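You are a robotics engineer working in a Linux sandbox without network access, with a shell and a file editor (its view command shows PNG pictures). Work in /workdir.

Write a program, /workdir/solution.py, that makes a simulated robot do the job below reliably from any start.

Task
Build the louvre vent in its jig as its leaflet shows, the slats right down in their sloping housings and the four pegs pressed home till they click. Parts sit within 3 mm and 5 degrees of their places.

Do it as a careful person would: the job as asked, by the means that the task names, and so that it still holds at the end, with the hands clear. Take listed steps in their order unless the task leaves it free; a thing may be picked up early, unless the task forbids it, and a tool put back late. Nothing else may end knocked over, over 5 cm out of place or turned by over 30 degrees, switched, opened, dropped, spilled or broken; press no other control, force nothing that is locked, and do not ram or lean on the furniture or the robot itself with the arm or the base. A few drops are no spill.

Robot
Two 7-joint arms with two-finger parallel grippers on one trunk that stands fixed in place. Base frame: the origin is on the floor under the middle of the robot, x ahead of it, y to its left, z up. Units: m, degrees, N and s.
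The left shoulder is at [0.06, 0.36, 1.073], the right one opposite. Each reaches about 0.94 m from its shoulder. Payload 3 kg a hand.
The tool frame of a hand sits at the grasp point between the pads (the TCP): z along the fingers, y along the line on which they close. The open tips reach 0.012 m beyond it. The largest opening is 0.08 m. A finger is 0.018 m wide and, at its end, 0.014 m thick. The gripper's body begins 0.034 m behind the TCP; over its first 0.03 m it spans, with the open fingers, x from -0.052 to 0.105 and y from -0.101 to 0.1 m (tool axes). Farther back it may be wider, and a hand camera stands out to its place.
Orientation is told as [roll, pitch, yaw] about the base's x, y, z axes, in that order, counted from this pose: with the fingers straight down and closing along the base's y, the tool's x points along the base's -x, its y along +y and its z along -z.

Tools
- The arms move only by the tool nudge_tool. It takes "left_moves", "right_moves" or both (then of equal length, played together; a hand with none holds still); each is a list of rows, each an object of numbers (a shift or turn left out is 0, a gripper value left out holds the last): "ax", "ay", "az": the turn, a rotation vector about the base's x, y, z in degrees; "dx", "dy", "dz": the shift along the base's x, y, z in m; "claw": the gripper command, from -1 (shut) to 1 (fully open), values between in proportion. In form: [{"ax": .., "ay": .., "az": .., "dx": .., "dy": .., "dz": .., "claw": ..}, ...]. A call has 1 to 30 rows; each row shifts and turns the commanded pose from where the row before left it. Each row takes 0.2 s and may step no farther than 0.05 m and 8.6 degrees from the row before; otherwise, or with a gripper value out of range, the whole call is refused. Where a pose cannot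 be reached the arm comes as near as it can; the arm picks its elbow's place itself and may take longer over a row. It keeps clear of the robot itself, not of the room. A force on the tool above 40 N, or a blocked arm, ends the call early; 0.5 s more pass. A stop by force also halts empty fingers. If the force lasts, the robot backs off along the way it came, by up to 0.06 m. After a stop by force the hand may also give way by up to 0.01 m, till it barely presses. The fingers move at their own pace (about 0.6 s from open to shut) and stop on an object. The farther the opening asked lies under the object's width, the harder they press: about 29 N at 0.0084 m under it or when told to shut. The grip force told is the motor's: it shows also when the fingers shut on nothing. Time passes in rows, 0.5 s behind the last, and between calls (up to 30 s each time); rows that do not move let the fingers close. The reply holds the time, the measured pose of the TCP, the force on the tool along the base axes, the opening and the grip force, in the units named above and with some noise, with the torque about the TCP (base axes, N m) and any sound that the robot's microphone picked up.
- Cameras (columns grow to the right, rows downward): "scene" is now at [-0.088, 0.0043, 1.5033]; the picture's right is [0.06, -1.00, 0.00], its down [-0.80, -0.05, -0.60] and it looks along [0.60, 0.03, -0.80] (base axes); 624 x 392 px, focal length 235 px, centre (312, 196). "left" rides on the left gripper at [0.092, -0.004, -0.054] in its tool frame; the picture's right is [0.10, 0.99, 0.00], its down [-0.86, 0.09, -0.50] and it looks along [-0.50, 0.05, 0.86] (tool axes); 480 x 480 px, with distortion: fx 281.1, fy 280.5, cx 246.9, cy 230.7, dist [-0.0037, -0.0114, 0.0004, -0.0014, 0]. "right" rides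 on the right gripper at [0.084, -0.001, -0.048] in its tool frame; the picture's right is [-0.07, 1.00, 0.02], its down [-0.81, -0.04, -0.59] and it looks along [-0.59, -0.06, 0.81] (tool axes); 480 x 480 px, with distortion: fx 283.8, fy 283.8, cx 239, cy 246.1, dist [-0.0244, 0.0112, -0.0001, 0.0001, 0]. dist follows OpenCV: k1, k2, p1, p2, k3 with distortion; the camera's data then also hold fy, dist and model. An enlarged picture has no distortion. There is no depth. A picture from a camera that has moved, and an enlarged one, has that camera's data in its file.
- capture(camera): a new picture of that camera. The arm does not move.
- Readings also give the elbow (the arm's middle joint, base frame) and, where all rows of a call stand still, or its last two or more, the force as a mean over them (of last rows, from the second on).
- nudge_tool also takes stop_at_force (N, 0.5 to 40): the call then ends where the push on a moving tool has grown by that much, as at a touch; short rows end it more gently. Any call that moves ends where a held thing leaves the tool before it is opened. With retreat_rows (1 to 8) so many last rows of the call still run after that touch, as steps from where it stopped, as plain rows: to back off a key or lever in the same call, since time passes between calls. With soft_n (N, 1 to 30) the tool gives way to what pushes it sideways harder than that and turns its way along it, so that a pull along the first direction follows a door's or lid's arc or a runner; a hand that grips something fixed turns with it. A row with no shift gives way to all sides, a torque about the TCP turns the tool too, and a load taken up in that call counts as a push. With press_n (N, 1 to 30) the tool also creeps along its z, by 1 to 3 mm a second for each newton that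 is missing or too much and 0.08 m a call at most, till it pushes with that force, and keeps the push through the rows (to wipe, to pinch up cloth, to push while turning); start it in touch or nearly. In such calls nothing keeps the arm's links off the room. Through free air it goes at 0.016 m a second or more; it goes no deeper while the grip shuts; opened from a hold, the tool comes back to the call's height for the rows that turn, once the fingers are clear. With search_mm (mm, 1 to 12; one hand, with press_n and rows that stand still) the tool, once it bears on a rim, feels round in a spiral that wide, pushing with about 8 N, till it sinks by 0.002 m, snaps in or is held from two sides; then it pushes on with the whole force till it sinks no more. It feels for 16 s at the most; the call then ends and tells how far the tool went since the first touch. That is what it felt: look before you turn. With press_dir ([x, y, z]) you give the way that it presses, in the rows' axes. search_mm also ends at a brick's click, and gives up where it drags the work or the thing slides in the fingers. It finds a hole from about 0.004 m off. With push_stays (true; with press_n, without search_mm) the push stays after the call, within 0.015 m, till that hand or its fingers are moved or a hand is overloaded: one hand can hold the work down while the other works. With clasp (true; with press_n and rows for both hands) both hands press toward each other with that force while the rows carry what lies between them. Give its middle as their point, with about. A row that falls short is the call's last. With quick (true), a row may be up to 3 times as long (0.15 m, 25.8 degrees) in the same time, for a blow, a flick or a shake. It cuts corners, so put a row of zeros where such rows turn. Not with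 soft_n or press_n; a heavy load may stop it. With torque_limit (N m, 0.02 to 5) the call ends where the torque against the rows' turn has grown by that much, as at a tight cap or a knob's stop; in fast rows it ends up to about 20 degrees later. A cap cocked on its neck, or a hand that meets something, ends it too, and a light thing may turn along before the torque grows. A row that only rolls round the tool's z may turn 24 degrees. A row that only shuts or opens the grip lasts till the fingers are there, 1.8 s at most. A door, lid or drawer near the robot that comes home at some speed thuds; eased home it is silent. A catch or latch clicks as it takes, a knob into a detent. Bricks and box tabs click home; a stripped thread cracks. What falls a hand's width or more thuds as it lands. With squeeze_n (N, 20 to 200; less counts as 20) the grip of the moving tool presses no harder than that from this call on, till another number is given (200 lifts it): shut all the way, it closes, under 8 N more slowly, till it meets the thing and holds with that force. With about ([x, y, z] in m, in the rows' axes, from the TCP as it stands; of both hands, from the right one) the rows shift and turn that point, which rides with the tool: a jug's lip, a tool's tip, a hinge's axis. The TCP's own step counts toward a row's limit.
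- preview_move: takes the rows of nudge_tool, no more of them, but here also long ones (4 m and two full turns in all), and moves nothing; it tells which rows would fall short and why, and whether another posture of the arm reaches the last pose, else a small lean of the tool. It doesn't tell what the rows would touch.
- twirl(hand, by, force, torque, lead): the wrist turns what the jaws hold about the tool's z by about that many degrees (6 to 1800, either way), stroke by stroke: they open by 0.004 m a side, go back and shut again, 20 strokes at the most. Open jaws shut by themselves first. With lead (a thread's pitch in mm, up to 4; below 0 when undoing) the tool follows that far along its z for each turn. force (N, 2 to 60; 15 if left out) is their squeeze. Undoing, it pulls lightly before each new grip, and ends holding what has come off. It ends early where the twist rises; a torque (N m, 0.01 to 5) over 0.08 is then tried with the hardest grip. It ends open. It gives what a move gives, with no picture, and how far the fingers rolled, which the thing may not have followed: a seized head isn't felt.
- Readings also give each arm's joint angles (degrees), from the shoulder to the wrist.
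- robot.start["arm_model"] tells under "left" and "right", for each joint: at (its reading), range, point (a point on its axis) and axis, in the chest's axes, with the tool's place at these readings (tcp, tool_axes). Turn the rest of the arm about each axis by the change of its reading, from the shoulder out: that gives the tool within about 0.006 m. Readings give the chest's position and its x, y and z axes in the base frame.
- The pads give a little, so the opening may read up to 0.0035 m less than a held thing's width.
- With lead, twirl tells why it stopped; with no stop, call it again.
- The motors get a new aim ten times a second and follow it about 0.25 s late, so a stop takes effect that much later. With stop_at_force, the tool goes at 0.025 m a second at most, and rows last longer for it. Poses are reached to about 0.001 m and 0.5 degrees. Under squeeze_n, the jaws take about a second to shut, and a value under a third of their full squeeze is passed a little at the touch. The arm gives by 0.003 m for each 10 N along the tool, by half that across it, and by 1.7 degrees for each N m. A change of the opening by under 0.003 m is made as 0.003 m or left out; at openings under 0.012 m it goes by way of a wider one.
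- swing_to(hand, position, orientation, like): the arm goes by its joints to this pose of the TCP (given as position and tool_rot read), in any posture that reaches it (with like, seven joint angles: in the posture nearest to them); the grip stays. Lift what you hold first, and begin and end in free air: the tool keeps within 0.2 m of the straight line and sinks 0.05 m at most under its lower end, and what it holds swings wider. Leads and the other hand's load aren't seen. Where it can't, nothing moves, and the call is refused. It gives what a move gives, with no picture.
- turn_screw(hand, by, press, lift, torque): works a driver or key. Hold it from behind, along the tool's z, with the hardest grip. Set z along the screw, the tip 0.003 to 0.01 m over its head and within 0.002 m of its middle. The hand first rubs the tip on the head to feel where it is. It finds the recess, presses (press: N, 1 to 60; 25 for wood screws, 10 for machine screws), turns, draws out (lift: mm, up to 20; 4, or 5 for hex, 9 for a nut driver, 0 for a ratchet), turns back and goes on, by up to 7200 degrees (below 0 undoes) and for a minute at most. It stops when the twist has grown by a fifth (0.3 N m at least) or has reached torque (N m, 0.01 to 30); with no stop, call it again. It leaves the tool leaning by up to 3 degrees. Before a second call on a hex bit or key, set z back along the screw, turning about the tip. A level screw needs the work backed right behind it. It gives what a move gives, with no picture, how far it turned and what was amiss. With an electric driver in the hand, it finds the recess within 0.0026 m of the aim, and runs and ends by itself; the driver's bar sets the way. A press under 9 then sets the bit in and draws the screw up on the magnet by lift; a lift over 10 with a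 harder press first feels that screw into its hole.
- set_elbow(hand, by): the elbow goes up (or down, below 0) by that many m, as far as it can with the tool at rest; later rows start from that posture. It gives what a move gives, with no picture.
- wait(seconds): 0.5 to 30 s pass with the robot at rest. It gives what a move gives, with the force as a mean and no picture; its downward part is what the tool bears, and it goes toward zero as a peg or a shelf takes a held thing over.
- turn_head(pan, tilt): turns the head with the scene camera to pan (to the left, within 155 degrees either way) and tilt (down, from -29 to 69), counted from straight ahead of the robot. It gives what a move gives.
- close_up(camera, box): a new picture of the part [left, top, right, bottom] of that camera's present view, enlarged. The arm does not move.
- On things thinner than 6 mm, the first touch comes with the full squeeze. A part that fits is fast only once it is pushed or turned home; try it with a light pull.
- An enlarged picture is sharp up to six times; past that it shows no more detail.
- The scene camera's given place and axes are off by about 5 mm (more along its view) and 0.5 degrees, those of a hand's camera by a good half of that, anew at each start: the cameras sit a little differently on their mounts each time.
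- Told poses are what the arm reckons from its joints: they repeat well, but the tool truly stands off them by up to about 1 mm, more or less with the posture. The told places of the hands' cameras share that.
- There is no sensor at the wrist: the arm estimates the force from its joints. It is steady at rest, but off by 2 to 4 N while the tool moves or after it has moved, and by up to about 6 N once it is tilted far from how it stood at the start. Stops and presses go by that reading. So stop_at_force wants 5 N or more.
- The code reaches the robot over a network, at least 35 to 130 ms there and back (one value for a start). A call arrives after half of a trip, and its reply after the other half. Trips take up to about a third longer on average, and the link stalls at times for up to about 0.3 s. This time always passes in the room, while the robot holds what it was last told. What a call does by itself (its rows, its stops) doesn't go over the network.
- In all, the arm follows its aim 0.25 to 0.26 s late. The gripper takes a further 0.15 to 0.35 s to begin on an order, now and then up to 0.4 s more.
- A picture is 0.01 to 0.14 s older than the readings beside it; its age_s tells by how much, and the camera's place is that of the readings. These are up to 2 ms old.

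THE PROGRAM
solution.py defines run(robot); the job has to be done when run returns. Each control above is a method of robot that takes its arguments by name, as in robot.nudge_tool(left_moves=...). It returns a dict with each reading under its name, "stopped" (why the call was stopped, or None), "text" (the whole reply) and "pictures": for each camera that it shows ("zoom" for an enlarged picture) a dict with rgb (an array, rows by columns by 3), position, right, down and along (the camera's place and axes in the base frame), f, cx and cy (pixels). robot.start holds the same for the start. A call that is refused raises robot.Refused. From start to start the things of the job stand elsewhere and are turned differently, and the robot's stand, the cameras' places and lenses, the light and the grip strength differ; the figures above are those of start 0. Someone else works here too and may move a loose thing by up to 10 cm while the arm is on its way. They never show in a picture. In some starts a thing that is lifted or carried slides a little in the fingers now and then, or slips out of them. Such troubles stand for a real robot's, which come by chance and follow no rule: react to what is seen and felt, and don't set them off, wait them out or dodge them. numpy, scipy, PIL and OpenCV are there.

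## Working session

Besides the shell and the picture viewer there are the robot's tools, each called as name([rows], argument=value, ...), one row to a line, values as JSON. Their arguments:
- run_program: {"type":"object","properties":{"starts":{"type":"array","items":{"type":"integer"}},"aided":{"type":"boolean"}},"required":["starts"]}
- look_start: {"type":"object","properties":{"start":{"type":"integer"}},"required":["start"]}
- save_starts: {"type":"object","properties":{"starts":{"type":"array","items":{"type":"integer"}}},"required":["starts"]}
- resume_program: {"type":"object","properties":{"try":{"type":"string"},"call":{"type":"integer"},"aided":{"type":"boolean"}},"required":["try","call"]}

Start 0 reads:
clock: 0.0
left_position: [0.4702, 0.2644, 1.0005]
left_tool_rot: [0.1, 0.1, -0.1]
left_wrist_force: [0.0, 0.0, 0.0]
left_ft_torque: [0.0, 0.0, 0.0]
left_finger_gap: 0.0801
left_finger_force: 0.1
left_joint angles: [5.6, -16.4, 7.5, 147.6, 2.7, 48.8, 11.0]
left_elbow: [0.0482, 0.35, 1.3989]
right_position: [0.4927, -0.199, 0.959]
right_tool_rot: [0.0, 0.0, 0.0]
right_wrist_force: [0.0, 0.0, 0.0]
right_ft_torque: [0.0, 0.0, 0.0]
right_finger_gap: 0.0801
right_finger_force: 0.0
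right_joint angles: [15.4, -5.1, 5.0, 142.8, 0.7, 42.2, 19.9]
right_elbow: [0.1099, -0.3389, 1.395]
chest position: [-0.0001, 0.0002, 1.073]
chest axes: [[1.0, 0.0004, 0.0], [-0.0004, 1.0, 0.0], [0.0, 0.0, 1.0]]
head pan, tilt: [3.2, 53.1]
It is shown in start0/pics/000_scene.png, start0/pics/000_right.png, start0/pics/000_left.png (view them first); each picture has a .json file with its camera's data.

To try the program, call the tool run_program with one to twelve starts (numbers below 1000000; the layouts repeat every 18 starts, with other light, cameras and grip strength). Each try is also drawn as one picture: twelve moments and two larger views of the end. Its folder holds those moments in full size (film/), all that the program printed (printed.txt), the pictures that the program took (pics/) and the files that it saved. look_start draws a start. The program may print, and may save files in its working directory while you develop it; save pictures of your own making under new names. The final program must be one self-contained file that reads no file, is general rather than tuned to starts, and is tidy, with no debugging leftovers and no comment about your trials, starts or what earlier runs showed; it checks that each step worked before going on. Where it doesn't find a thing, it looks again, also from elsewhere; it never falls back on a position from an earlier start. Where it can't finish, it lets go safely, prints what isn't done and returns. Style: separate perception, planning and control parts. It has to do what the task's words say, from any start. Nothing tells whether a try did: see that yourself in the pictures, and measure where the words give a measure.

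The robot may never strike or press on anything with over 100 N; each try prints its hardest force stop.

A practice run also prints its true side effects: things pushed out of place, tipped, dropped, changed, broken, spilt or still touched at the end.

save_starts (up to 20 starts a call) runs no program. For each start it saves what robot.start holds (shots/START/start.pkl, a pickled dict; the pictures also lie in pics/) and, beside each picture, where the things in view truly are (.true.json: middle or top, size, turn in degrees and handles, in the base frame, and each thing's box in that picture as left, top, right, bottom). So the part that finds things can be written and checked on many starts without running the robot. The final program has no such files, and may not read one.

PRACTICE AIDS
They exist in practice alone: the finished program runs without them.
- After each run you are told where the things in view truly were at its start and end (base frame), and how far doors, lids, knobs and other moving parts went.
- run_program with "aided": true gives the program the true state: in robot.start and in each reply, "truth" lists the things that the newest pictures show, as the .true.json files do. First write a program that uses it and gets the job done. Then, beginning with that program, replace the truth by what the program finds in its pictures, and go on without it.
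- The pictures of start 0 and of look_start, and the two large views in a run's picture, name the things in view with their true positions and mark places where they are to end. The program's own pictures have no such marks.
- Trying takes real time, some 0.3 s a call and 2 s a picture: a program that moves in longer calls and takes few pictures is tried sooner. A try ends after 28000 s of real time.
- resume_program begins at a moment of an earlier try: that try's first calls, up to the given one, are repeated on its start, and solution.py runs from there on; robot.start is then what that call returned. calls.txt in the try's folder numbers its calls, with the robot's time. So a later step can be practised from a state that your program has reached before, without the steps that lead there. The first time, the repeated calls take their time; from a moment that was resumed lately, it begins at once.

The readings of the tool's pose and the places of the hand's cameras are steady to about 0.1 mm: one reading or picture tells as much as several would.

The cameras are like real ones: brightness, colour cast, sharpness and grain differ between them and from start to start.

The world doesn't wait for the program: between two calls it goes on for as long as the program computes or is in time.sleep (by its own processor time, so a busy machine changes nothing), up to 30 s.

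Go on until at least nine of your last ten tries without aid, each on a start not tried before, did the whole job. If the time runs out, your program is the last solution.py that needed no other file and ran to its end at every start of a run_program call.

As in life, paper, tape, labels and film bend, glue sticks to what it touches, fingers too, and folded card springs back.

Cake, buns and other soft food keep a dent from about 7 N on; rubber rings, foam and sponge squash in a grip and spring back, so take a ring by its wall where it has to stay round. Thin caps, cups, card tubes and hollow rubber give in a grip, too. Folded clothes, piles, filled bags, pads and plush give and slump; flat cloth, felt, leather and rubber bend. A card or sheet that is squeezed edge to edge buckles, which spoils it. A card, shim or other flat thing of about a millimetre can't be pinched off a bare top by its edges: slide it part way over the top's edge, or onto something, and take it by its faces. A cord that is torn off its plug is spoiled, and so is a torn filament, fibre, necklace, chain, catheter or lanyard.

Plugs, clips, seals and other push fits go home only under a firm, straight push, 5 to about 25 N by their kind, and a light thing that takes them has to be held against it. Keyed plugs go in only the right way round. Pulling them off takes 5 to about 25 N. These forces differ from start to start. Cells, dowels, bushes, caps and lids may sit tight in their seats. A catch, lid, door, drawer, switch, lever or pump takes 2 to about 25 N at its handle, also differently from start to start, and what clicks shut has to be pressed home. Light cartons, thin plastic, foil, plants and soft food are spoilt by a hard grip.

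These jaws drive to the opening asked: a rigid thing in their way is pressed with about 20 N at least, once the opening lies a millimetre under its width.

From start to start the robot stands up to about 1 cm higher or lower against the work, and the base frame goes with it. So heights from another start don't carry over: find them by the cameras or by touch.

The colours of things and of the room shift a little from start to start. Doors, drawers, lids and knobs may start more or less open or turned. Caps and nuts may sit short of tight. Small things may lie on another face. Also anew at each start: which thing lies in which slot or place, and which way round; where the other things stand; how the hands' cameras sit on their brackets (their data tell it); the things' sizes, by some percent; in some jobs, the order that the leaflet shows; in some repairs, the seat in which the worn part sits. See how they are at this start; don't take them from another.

```bash
cd /workdir; ls -laR . | head -50; cat start0/pics/*.json; nproc; free -g; python3 -c "import cv2, scipy, numpy; print(cv2.__version__, scipy.__version__, numpy.__version__)"
```

```text
.:
total 16
drwxr-xr-x  4 agent agent 4096 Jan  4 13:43 .
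drwxr-xr-x 22 root  root  4096 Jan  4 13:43 ..
drwxr-xr-x  2 agent agent 4096 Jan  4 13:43 pics
drwxr-xr-x  3 agent agent 4096 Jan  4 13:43 start0

./pics:
total 8
drwxr-xr-x 2 agent agent 4096 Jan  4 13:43 .
drwxr-xr-x 4 agent agent 4096 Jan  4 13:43 ..

./start0:
total 12
drwxr-xr-x 3 agent agent 4096 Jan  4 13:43 .
drwxr-xr-x 4 agent agent 4096 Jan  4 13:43 ..
drwxr-xr-x 2 agent agent 4096 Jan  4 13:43 pics

./start0/pics:
total 1012
drwxr-xr-x 2 agent agent   4096 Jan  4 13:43 .
drwxr-xr-x 3 agent agent   4096 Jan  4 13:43 ..
-rw-r--r-- 1 agent agent    277 Jan  1  1970 000_left.json
-rw-r--r-- 1 agent agent 341081 Jan  1  1970 000_left.png
-rw-r--r-- 1 agent agent    277 Jan  1  1970 000_right.json
-rw-r--r-- 1 agent agent 286408 Jan  1  1970 000_right.png
-rw-r--r-- 1 agent agent    196 Jan  1  1970 000_scene.json
-rw-r--r-- 1 agent agent 382068 Jan  1  1970 000_scene.png
{"position": [0.3767, 0.2605, 1.0543], "right": [-0.101, 0.9948, 0.0069], "down": [0.8606, 0.0839, 0.5022], "along": [0.4991, 0.0566, -0.8647], "f": 281.1, "cx": 246.9, "cy": 230.7, "fy": 280.5, "dist": [-0.0037, -0.0114, 0.0004, -0.0014, 0], "model": "radial", "age_s": 0.113}{"position": [0.4088, -0.2, 1.0076], "right": [0.0672, 0.9975, -0.0213], "down": [0.8059, -0.0417, 0.5906], "along": [0.5882, -0.0569, -0.8067], "f": 283.8, "cx": 239.0, "cy": 246.1, "fy": 283.8, "dist": [-0.0244, 0.0112, -0.0001, 0.0001, 0], "model": "radial", "age_s": 0.119}{"position": [-0.088, 0.0043, 1.5033], "right": [0.057, -0.9984, 0.0], "down": [-0.798, -0.0456, -0.6009], "along": [0.5999, 0.0343, -0.7993], "f": 235.3, "cx": 312.0, "cy": 196.0, "age_s": 0.111}2
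               total        used        free      shared  buff/cache   available
Mem:               3           0           3           0           0           3
Swap:              0           0           0
4.12.0 1.16.1 2.3.5
```

View /workdir/start0/pics/000_scene.png

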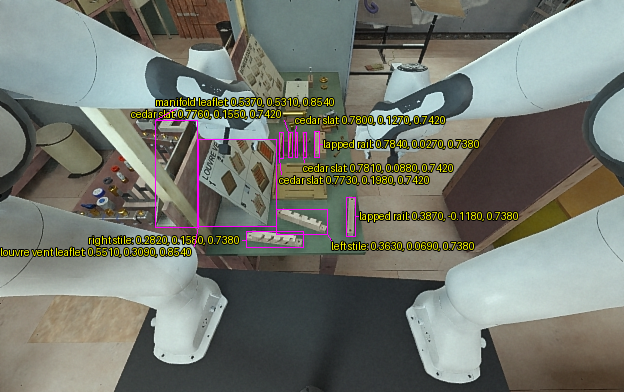

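View /workdir/start0/pics/000_right.png

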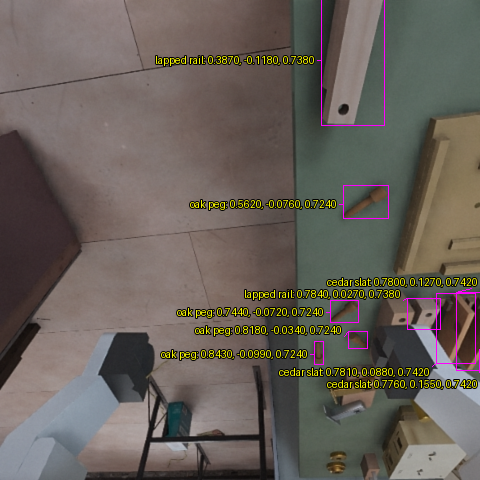

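View /workdir/start0/pics/000_left.png

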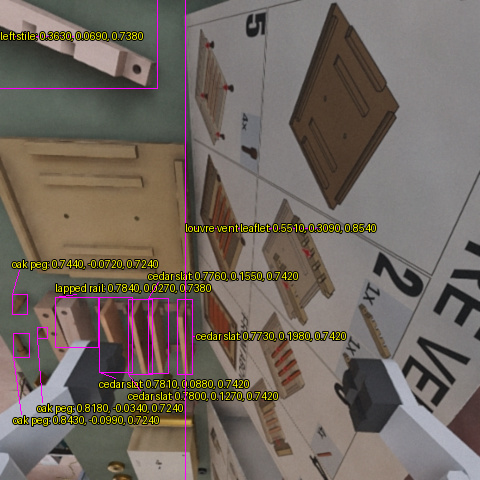

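save_starts(starts=[0,1,2,3,4,5,6,7,8,9,10,11,12,13,14,15,16,17])

```text
shots/0: start.pkl, pics/000_scene.true.json, pics/000_right.true.json, pics/000_left.true.json
shots/1: start.pkl, pics/000_scene.true.json, pics/000_right.true.json, pics/000_left.true.json
shots/2: start.pkl, pics/000_scene.true.json, pics/000_right.true.json, pics/000_left.true.json
shots/3: start.pkl, pics/000_scene.true.json, pics/000_right.true.json, pics/000_left.true.json
shots/4: start.pkl, pics/000_scene.true.json, pics/000_right.true.json, pics/000_left.true.json
shots/5: start.pkl, pics/000_scene.true.json, pics/000_right.true.json, pics/000_left.true.json
shots/6: start.pkl, pics/000_scene.true.json, pics/000_right.true.json, pics/000_left.true.json
shots/7: start.pkl, pics/000_scene.true.json, pics/000_right.true.json, pics/000_left.true.json
shots/8: start.pkl, pics/000_scene.true.json, pics/000_right.true.json, pics/000_left.true.json
shots/9: start.pkl, pics/000_scene.true.json, pics/000_right.true.json, pics/000_left.true.json
shots/10: start.pkl, pics/000_scene.true.json, pics/000_right.true.json, pics/000_left.true.json
shots/11: start.pkl, pics/000_scene.true.json, pics/000_right.true.json, pics/000_left.true.json
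shots/12: start.pkl, pics/000_scene.true.json, pics/000_right.true.json, pics/000_left.true.json
shots/13: start.pkl, pics/000_scene.true.json, pics/000_right.true.json, pics/000_left.true.json
shots/14: start.pkl, pics/000_scene.true.json, pics/000_right.true.json, pics/000_left.true.json
shots/15: start.pkl, pics/000_scene.true.json, pics/000_right.true.json, pics/000_left.true.json
shots/16: start.pkl, pics/000_scene.true.json, pics/000_right.true.json, pics/000_left.true.json
shots/17: start.pkl, pics/000_scene.true.json, pics/000_right.true.json, pics/000_left.true.json
```

look_start(start=1)

```text
clock: 0.0
left_position: [0.5051, 0.3192, 1.0514]
left_tool_rot: [0.0, 0.0, 0.1]
left_wrist_force: [0.0, 0.0, 0.0]
left_ft_torque: [0.0, 0.0, 0.0]
left_finger_gap: 0.0801
left_finger_force: 0.1
left_joint angles: [0.1, -16.0, 5.0, 139.1, 1.6, 56.8, 4.0]
left_elbow: [0.0521, 0.3529, 1.399]
right_position: [0.5645, -0.1105, 1.0381]
right_tool_rot: [0.0, 0.0, 0.1]
right_wrist_force: [0.0, 0.0, 0.0]
right_ft_torque: [0.0, 0.0, 0.0]
right_finger_gap: 0.0801
right_finger_force: 0.0
right_joint angles: [21.5, 4.4, 4.9, 118.1, -0.5, 57.5, 26.6]
right_elbow: [0.1559, -0.314, 1.382]
chest position: [0.0, 0.0001, 1.0729]
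chest axes: [[1.0, 0.0004, 0.0], [-0.0004, 1.0, 0.0], [0.0, 0.0, 1.0]]
head pan, tilt: [14.0, 52.1]
pictures: runs/002_start1/pics/000_scene.png, runs/002_start1/pics/000_right.png, runs/002_start1/pics/000_left.png
```

```bash
cd /workdir; cat shots/0/pics/000_scene.true.json; echo; cat shots/0/pics/000_right.true.json; echo; python3 -c "
import pickle
d=pickle.load(open('shots/0/start.pkl','rb'))
for k,v in d.items():
    if k=='pictures':
        for c in v: print(c,{a:(b if a!='rgb' else b.shape) for a,b in v[c].items()})
    else: print(k,':',v)
"; pip list 2>/dev/null
```

```text
{"time_s": 0.0, "things": [{"name": "left stile", "centre": [0.363, 0.069, 0.738], "size": [0.022, 0.2, 0.04], "yaw": -18.0, "tilt": 0, "foot_top_z": [0.718, 0.758], "box": [276, 209, 327, 234]}, {"name": "lapped rail", "centre": [0.387, -0.118, 0.738], "size": [0.16, 0.022, 0.04], "yaw": -5.0, "tilt": 0, "foot_top_z": [0.718, 0.758], "box": [346, 197, 355, 236]}, {"name": "right stile", "centre": [0.282, 0.158, 0.738], "size": [0.022, 0.2, 0.04], "yaw": -4.0, "tilt": 0, "foot_top_z": [0.718, 0.758], "box": [246, 231, 303, 247]}, {"name": "lapped rail", "centre": [0.784, 0.027, 0.738], "size": [0.16, 0.022, 0.04], "yaw": -179.0, "tilt": 0, "foot_top_z": [0.718, 0.758], "box": [314, 131, 319, 157]}, {"name": "cedar slat", "centre": [0.781, 0.088, 0.742], "size": [0.138, 0.008, 0.037], "yaw": 7.0, "tilt": 0, "foot_top_z": [0.723, 0.76], "box": [303, 132, 306, 157]}, {"name": "cedar slat", "centre": [0.78, 0.127, 0.742], "size": [0.138, 0.008, 0.037], "yaw": 4.0, "tilt": 0, "foot_top_z": [0.723, 0.76], "box": [295, 132, 297, 157]}, {"name": "cedar slat", "centre": [0.776, 0.155, 0.742], "size": [0.138, 0.008, 0.037], "yaw": 4.0, "tilt": 0, "foot_top_z": [0.723, 0.76], "box": [288, 132, 292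, 157]}, {"name": "cedar slat", "centre": [0.773, 0.198, 0.742], "size": [0.138, 0.008, 0.037], "yaw": 4.0, "tilt": 0, "foot_top_z": [0.723, 0.76], "box": [279, 132, 283, 158]}, {"name": "oak peg", "centre": [0.562, -0.076, 0.724], "size": [0.014, 0.014, 0.05], "yaw": -112.0, "tilt": 85, "foot_top_z": [0.713, 0.734]}, {"name": "oak peg", "centre": [0.744, -0.072, 0.724], "size": [0.014, 0.014, 0.05], "yaw": -97.0, "tilt": 85, "foot_top_z": [0.713, 0.734]}, {"name": "oak peg", "centre": [0.818, -0.034, 0.724], "size": [0.014, 0.014, 0.05], "yaw": 103.0, "tilt": 85, "foot_top_z": [0.713, 0.734]}, {"name": "oak peg", "centre": [0.843, -0.099, 0.724], "size": [0.014, 0.014, 0.05], "yaw": -110.0, "tilt": 85, "foot_top_z": [0.713, 0.734]}, {"name": "louvre vent leaflet", "centre": [0.551, 0.309, 0.854], "size": [0.43, 0.197, 0.272], "yaw": 4.0, "tilt": 0, "foot_top_z": [0.718, 0.99], "box": [198, 139, 276, 226]}, {"name": "manifold leaflet", "centre": [0.537, 0.531, 0.854], "size": [0.43, 0.197, 0.272], "yaw": -176.0, "tilt": 0, "foot_top_z": [0.718, 0.99], "box": [155, 120, 197, 227]}]}
{"time_s": 0.0, "things": [{"name": "left stile", "centre": [0.363, 0.069, 0.738], "size": [0.022, 0.2, 0.04], "yaw": -18.0, "tilt": 0, "foot_top_z": [0.718, 0.758]}, {"name": "lapped rail", "centre": [0.387, -0.118, 0.738], "size": [0.16, 0.022, 0.04], "yaw": -5.0, "tilt": 0, "foot_top_z": [0.718, 0.758], "box": [321, -1, 384, 125]}, {"name": "right stile", "centre": [0.282, 0.158, 0.738], "size": [0.022, 0.2, 0.04], "yaw": -4.0, "tilt": 0, "foot_top_z": [0.718, 0.758]}, {"name": "lapped rail", "centre": [0.784, 0.027, 0.738], "size": [0.16, 0.022, 0.04], "yaw": -179.0, "tilt": 0, "foot_top_z": [0.718, 0.758], "box": [407, 298, 440, 329]}, {"name": "cedar slat", "centre": [0.781, 0.088, 0.742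], "size": [0.138, 0.008, 0.037], "yaw": 7.0, "tilt": 0, "foot_top_z": [0.723, 0.76], "box": [436, 293, 475, 363]}, {"name": "cedar slat", "centre": [0.78, 0.127, 0.742], "size": [0.138, 0.008, 0.037], "yaw": 4.0, "tilt": 0, "foot_top_z": [0.723, 0.76], "box": [456, 292, 486, 370]}, {"name": "cedar slat", "centre": [0.776, 0.155, 0.742], "size": [0.138, 0.008, 0.037], "yaw": 4.0, "tilt": 0, "foot_top_z": [0.723, 0.76], "box": [479, 349, 486, 366]}, {"name": "cedar slat", "centre": [0.773, 0.198, 0.742], "size": [0.138, 0.008, 0.037], "yaw": 4.0, "tilt": 0, "foot_top_z": [0.723, 0.76]}, {"name": "oak peg", "centre": [0.562, -0.076, 0.724], "size": [0.014, 0.014, 0.05], "yaw": -112.0, "tilt": 85, "foot_top_z": [0.713, 0.734], "box": [343, 185, 388, 218]}, {"name": "oak peg", "centre": [0.744, -0.072, 0.724], "size": [0.014, 0.014, 0.05], "yaw": -97.0, "tilt": 85, "foot_top_z": [0.713, 0.734], "box": [330, 300, 358, 322]}, {"name": "oak peg", "centre": [0.818, -0.034, 0.724], "size": [0.014, 0.014, 0.05], "yaw": 103.0, "tilt": 85, "foot_top_z": [0.713, 0.734], "box": [348, 331, 367, 348]}, {"name": "oak peg", "centre": [0.843, -0.099, 0.724], "size": [0.014, 0.014, 0.05], "yaw": -110.0, "tilt": 85, "foot_top_z": [0.713, 0.734], "box": [314, 341, 323, 364]}, {"name": "louvre vent leaflet", "centre": [0.551, 0.309, 0.854], "size": [0.43, 0.197, 0.272], "yaw": 4.0, "tilt": 0, "foot_top_z": [0.718, 0.99]}, {"name": "manifold leaflet", "centre": [0.537, 0.531, 0.854], "size": [0.43, 0.197, 0.272], "yaw": -176.0, "tilt": 0, "foot_top_z": [0.718, 0.99]}]}
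stopped : None
text : clock: 0.0
left_position: [0.4702, 0.2644, 1.0005]
left_tool_rot: [0.1, 0.1, -0.1]
left_wrist_force: [0.0, 0.0, 0.0]
left_ft_torque: [0.0, 0.0, 0.0]
left_finger_gap: 0.0801
left_finger_force: 0.1
left_joint angles: [5.6, -16.4, 7.5, 147.6, 2.7, 48.8, 11.0]
left_elbow: [0.0482, 0.35, 1.3989]
right_position: [0.4927, -0.199, 0.959]
right_tool_rot: [0.0, 0.0, 0.0]
right_wrist_force: [0.0, 0.0, 0.0]
right_ft_torque: [0.0, 0.0, 0.0]
right_finger_gap: 0.0801
right_finger_force: 0.0
right_joint angles: [15.4, -5.1, 5.0, 142.8, 0.7, 42.2, 19.9]
right_elbow: [0.1099, -0.3389, 1.395]
chest position: [-0.0001, 0.0002, 1.073]
chest axes: [[1.0, 0.0004, 0.0], [-0.0004, 1.0, 0.0], [0.0, 0.0, 1.0]]
head pan, tilt: [3.2, 53.1]
clock : 0.0
left_position : [0.4702, 0.2644, 1.0005]
left_tool_rot : [0.1, 0.1, -0.1]
left_wrist_force : [0.0, 0.0, 0.0]
left_ft_torque : [0.0, 0.0, 0.0]
left_finger_gap : 0.0801
left_finger_force : 0.1
left_joint angles : [5.6, -16.4, 7.5, 147.6, 2.7, 48.8, 11.0]
left_elbow : [0.0482, 0.35, 1.3989]
right_position : [0.4927, -0.199, 0.959]
right_tool_rot : [0.0, 0.0, 0.0]
right_wrist_force : [0.0, 0.0, 0.0]
right_ft_torque : [0.0, 0.0, 0.0]
right_finger_gap : 0.0801
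right_finger_force : 0.0
right_joint angles : [15.4, -5.1, 5.0, 142.8, 0.7, 42.2, 19.9]
right_elbow : [0.1099, -0.3389, 1.395]
chest position : [-0.0001, 0.0002, 1.073]
chest axes : [[1.0, 0.0004, 0.0], [-0.0004, 1.0, 0.0], [0.0, 0.0, 1.0]]
head pan, tilt : [3.2, 53.1]
scene {'position': array([-0.088 ,  0.0043,  1.5033]), 'right': array([ 0.057 , -0.9984,  0.    ]), 'down': array([-0.798 , -0.0456, -0.6009]), 'along': array([ 0.5999,  0.0343, -0.7993]), 'f': 235.3, 'cx': 312.0, 'cy': 196.0, 'age_s': 0.111, 'rgb': (392, 624, 3)}
right {'position': array([ 0.4088, -0.2   ,  1.0076]), 'right': array([ 0.0672,  0.9975, -0.0213]), 'down': array([ 0.8059, -0.0417,  0.5906]), 'along': array([ 0.5882, -0.0569, -0.8067]), 'f': 283.8, 'cx': 239.0, 'cy': 246.1, 'fy': 283.8, 'dist': array([-0.0244,  0.0112, -0.0001,  0.0001,  0.    ]), 'model': 'radial', 'age_s': 0.119, 'rgb': (480, 480, 3)}
left {'position': array([0.3767, 0.2605, 1.0543]), 'right': array([-0.101 ,  0.9948,  0.0069]), 'down': array([0.8606, 0.0839, 0.5022]), 'along': array([ 0.4991,  0.0566, -0.8647]), 'f': 281.1, 'cx': 246.9, 'cy': 230.7, 'fy': 280.5, 'dist': array([-0.0037, -0.0114,  0.0004, -0.0014,  0.    ]), 'model': 'radial', 'age_s': 0.113, 'rgb': (480, 480, 3)}
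arm_model : {'left': {'at': [5.64, -16.41, 7.54, 147.63, 2.75, 48.77, 10.96], 'range': [[-164.0, 164.0], [-99.0, 99.0], [-164.0, 164.0], [6.0, 174.0], [-164.0, 164.0], [-33.0, 179.0], [-209.0, 119.0]], 'point': [[0.06, 0.36, 0.0], [0.06, 0.36, 0.0], [-0.0288, 0.3688, 0.3031], [0.0482, 0.3503, 0.3262], [0.3839, 0.2808, 0.1346], [0.3839, 0.2808, 0.1346], [0.4701, 0.2641, 0.0274]], 'axis': [[0.0, 0.0, -1.0], [0.0982, 0.9952, 0.0], [0.2812, -0.0278, -0.9593], [0.2227, 0.9742, 0.0371], [-0.7372, 0.1434, 0.6603], [0.1919, 0.9814, 0.0011], [0.0012, -0.0013, 1.0]], 'slides': [False, False, False, False, False, False, False], 'tcp': [0.47, 0.2642, -0.0726], 'tool_axes': [[-1.0, 0.0018, 0.0012], [0.0018, 1.0, 0.0013], [-0.0012, 0.0013, -1.0]]}, 'right': {'at': [15.44, -5.07, 4.97, 142.84, 0.65, 42.21, 19.89], 'range': [[-164.0, 164.0], [-99.0, 99.0], [-164.0, 164.0], [6.0, 174.0], [-164.0, 164.0], [-33.0, 179.0], [-209.0, 119.0]], 'point': [[0.06, -0.36, 0.0], [0.06, -0.36, 0.0], [0.0331, -0.3674, 0.3148], [0.1101, -0.3388, 0.322], [0.4098, -0.2292, 0.0931], [0.4098, -0.2292, 0.0931], [0.4925, -0.1992, -0.0139]], 'axis': [[0.0, 0.0, 1.0], [-0.2662, 0.9639, 0.0], [-0.0853, -0.0235, 0.9961], [-0.3485, 0.9373, -0.0077], [0.6318, 0.2288, -0.7406], [-0.3406, 0.9402, 0.0], [0.0001, 0.0, -1.0]], 'slides': [False, False, False, False, False, False, False], 'tcp': [0.4926, -0.1992, -0.1139], 'tool_axes': [[-1.0, -0.0004, -0.0001], [-0.0004, 1.0, 0.0], [0.0001, 0.0, -1.0]]}}
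```

```bash
cd /workdir; python3 -c "
import pickle,numpy as np,cv2
for part in range(2):
    ims=[]
    for s in range(9*part,9*part+9):
        d=pickle.load(open(f'shots/{s}/start.pkl','rb'))
        im=d['pictures']['scene']['rgb'][40:300,140:480].copy()
        im=cv2.resize(im,None,fx=1.9,fy=1.9,interpolation=cv2.INTER_CUBIC)
        cv2.putText(im,str(s),(5,25),0,0.9,(255,255,0),2)
        ims.append(im)
    M=np.vstack([np.hstack(ims[i*3:i*3+3]) for i in range(3)])
    cv2.imwrite(f'pics/m{part}.png',M[...,::-1])
"
```

```text
(no output)
```

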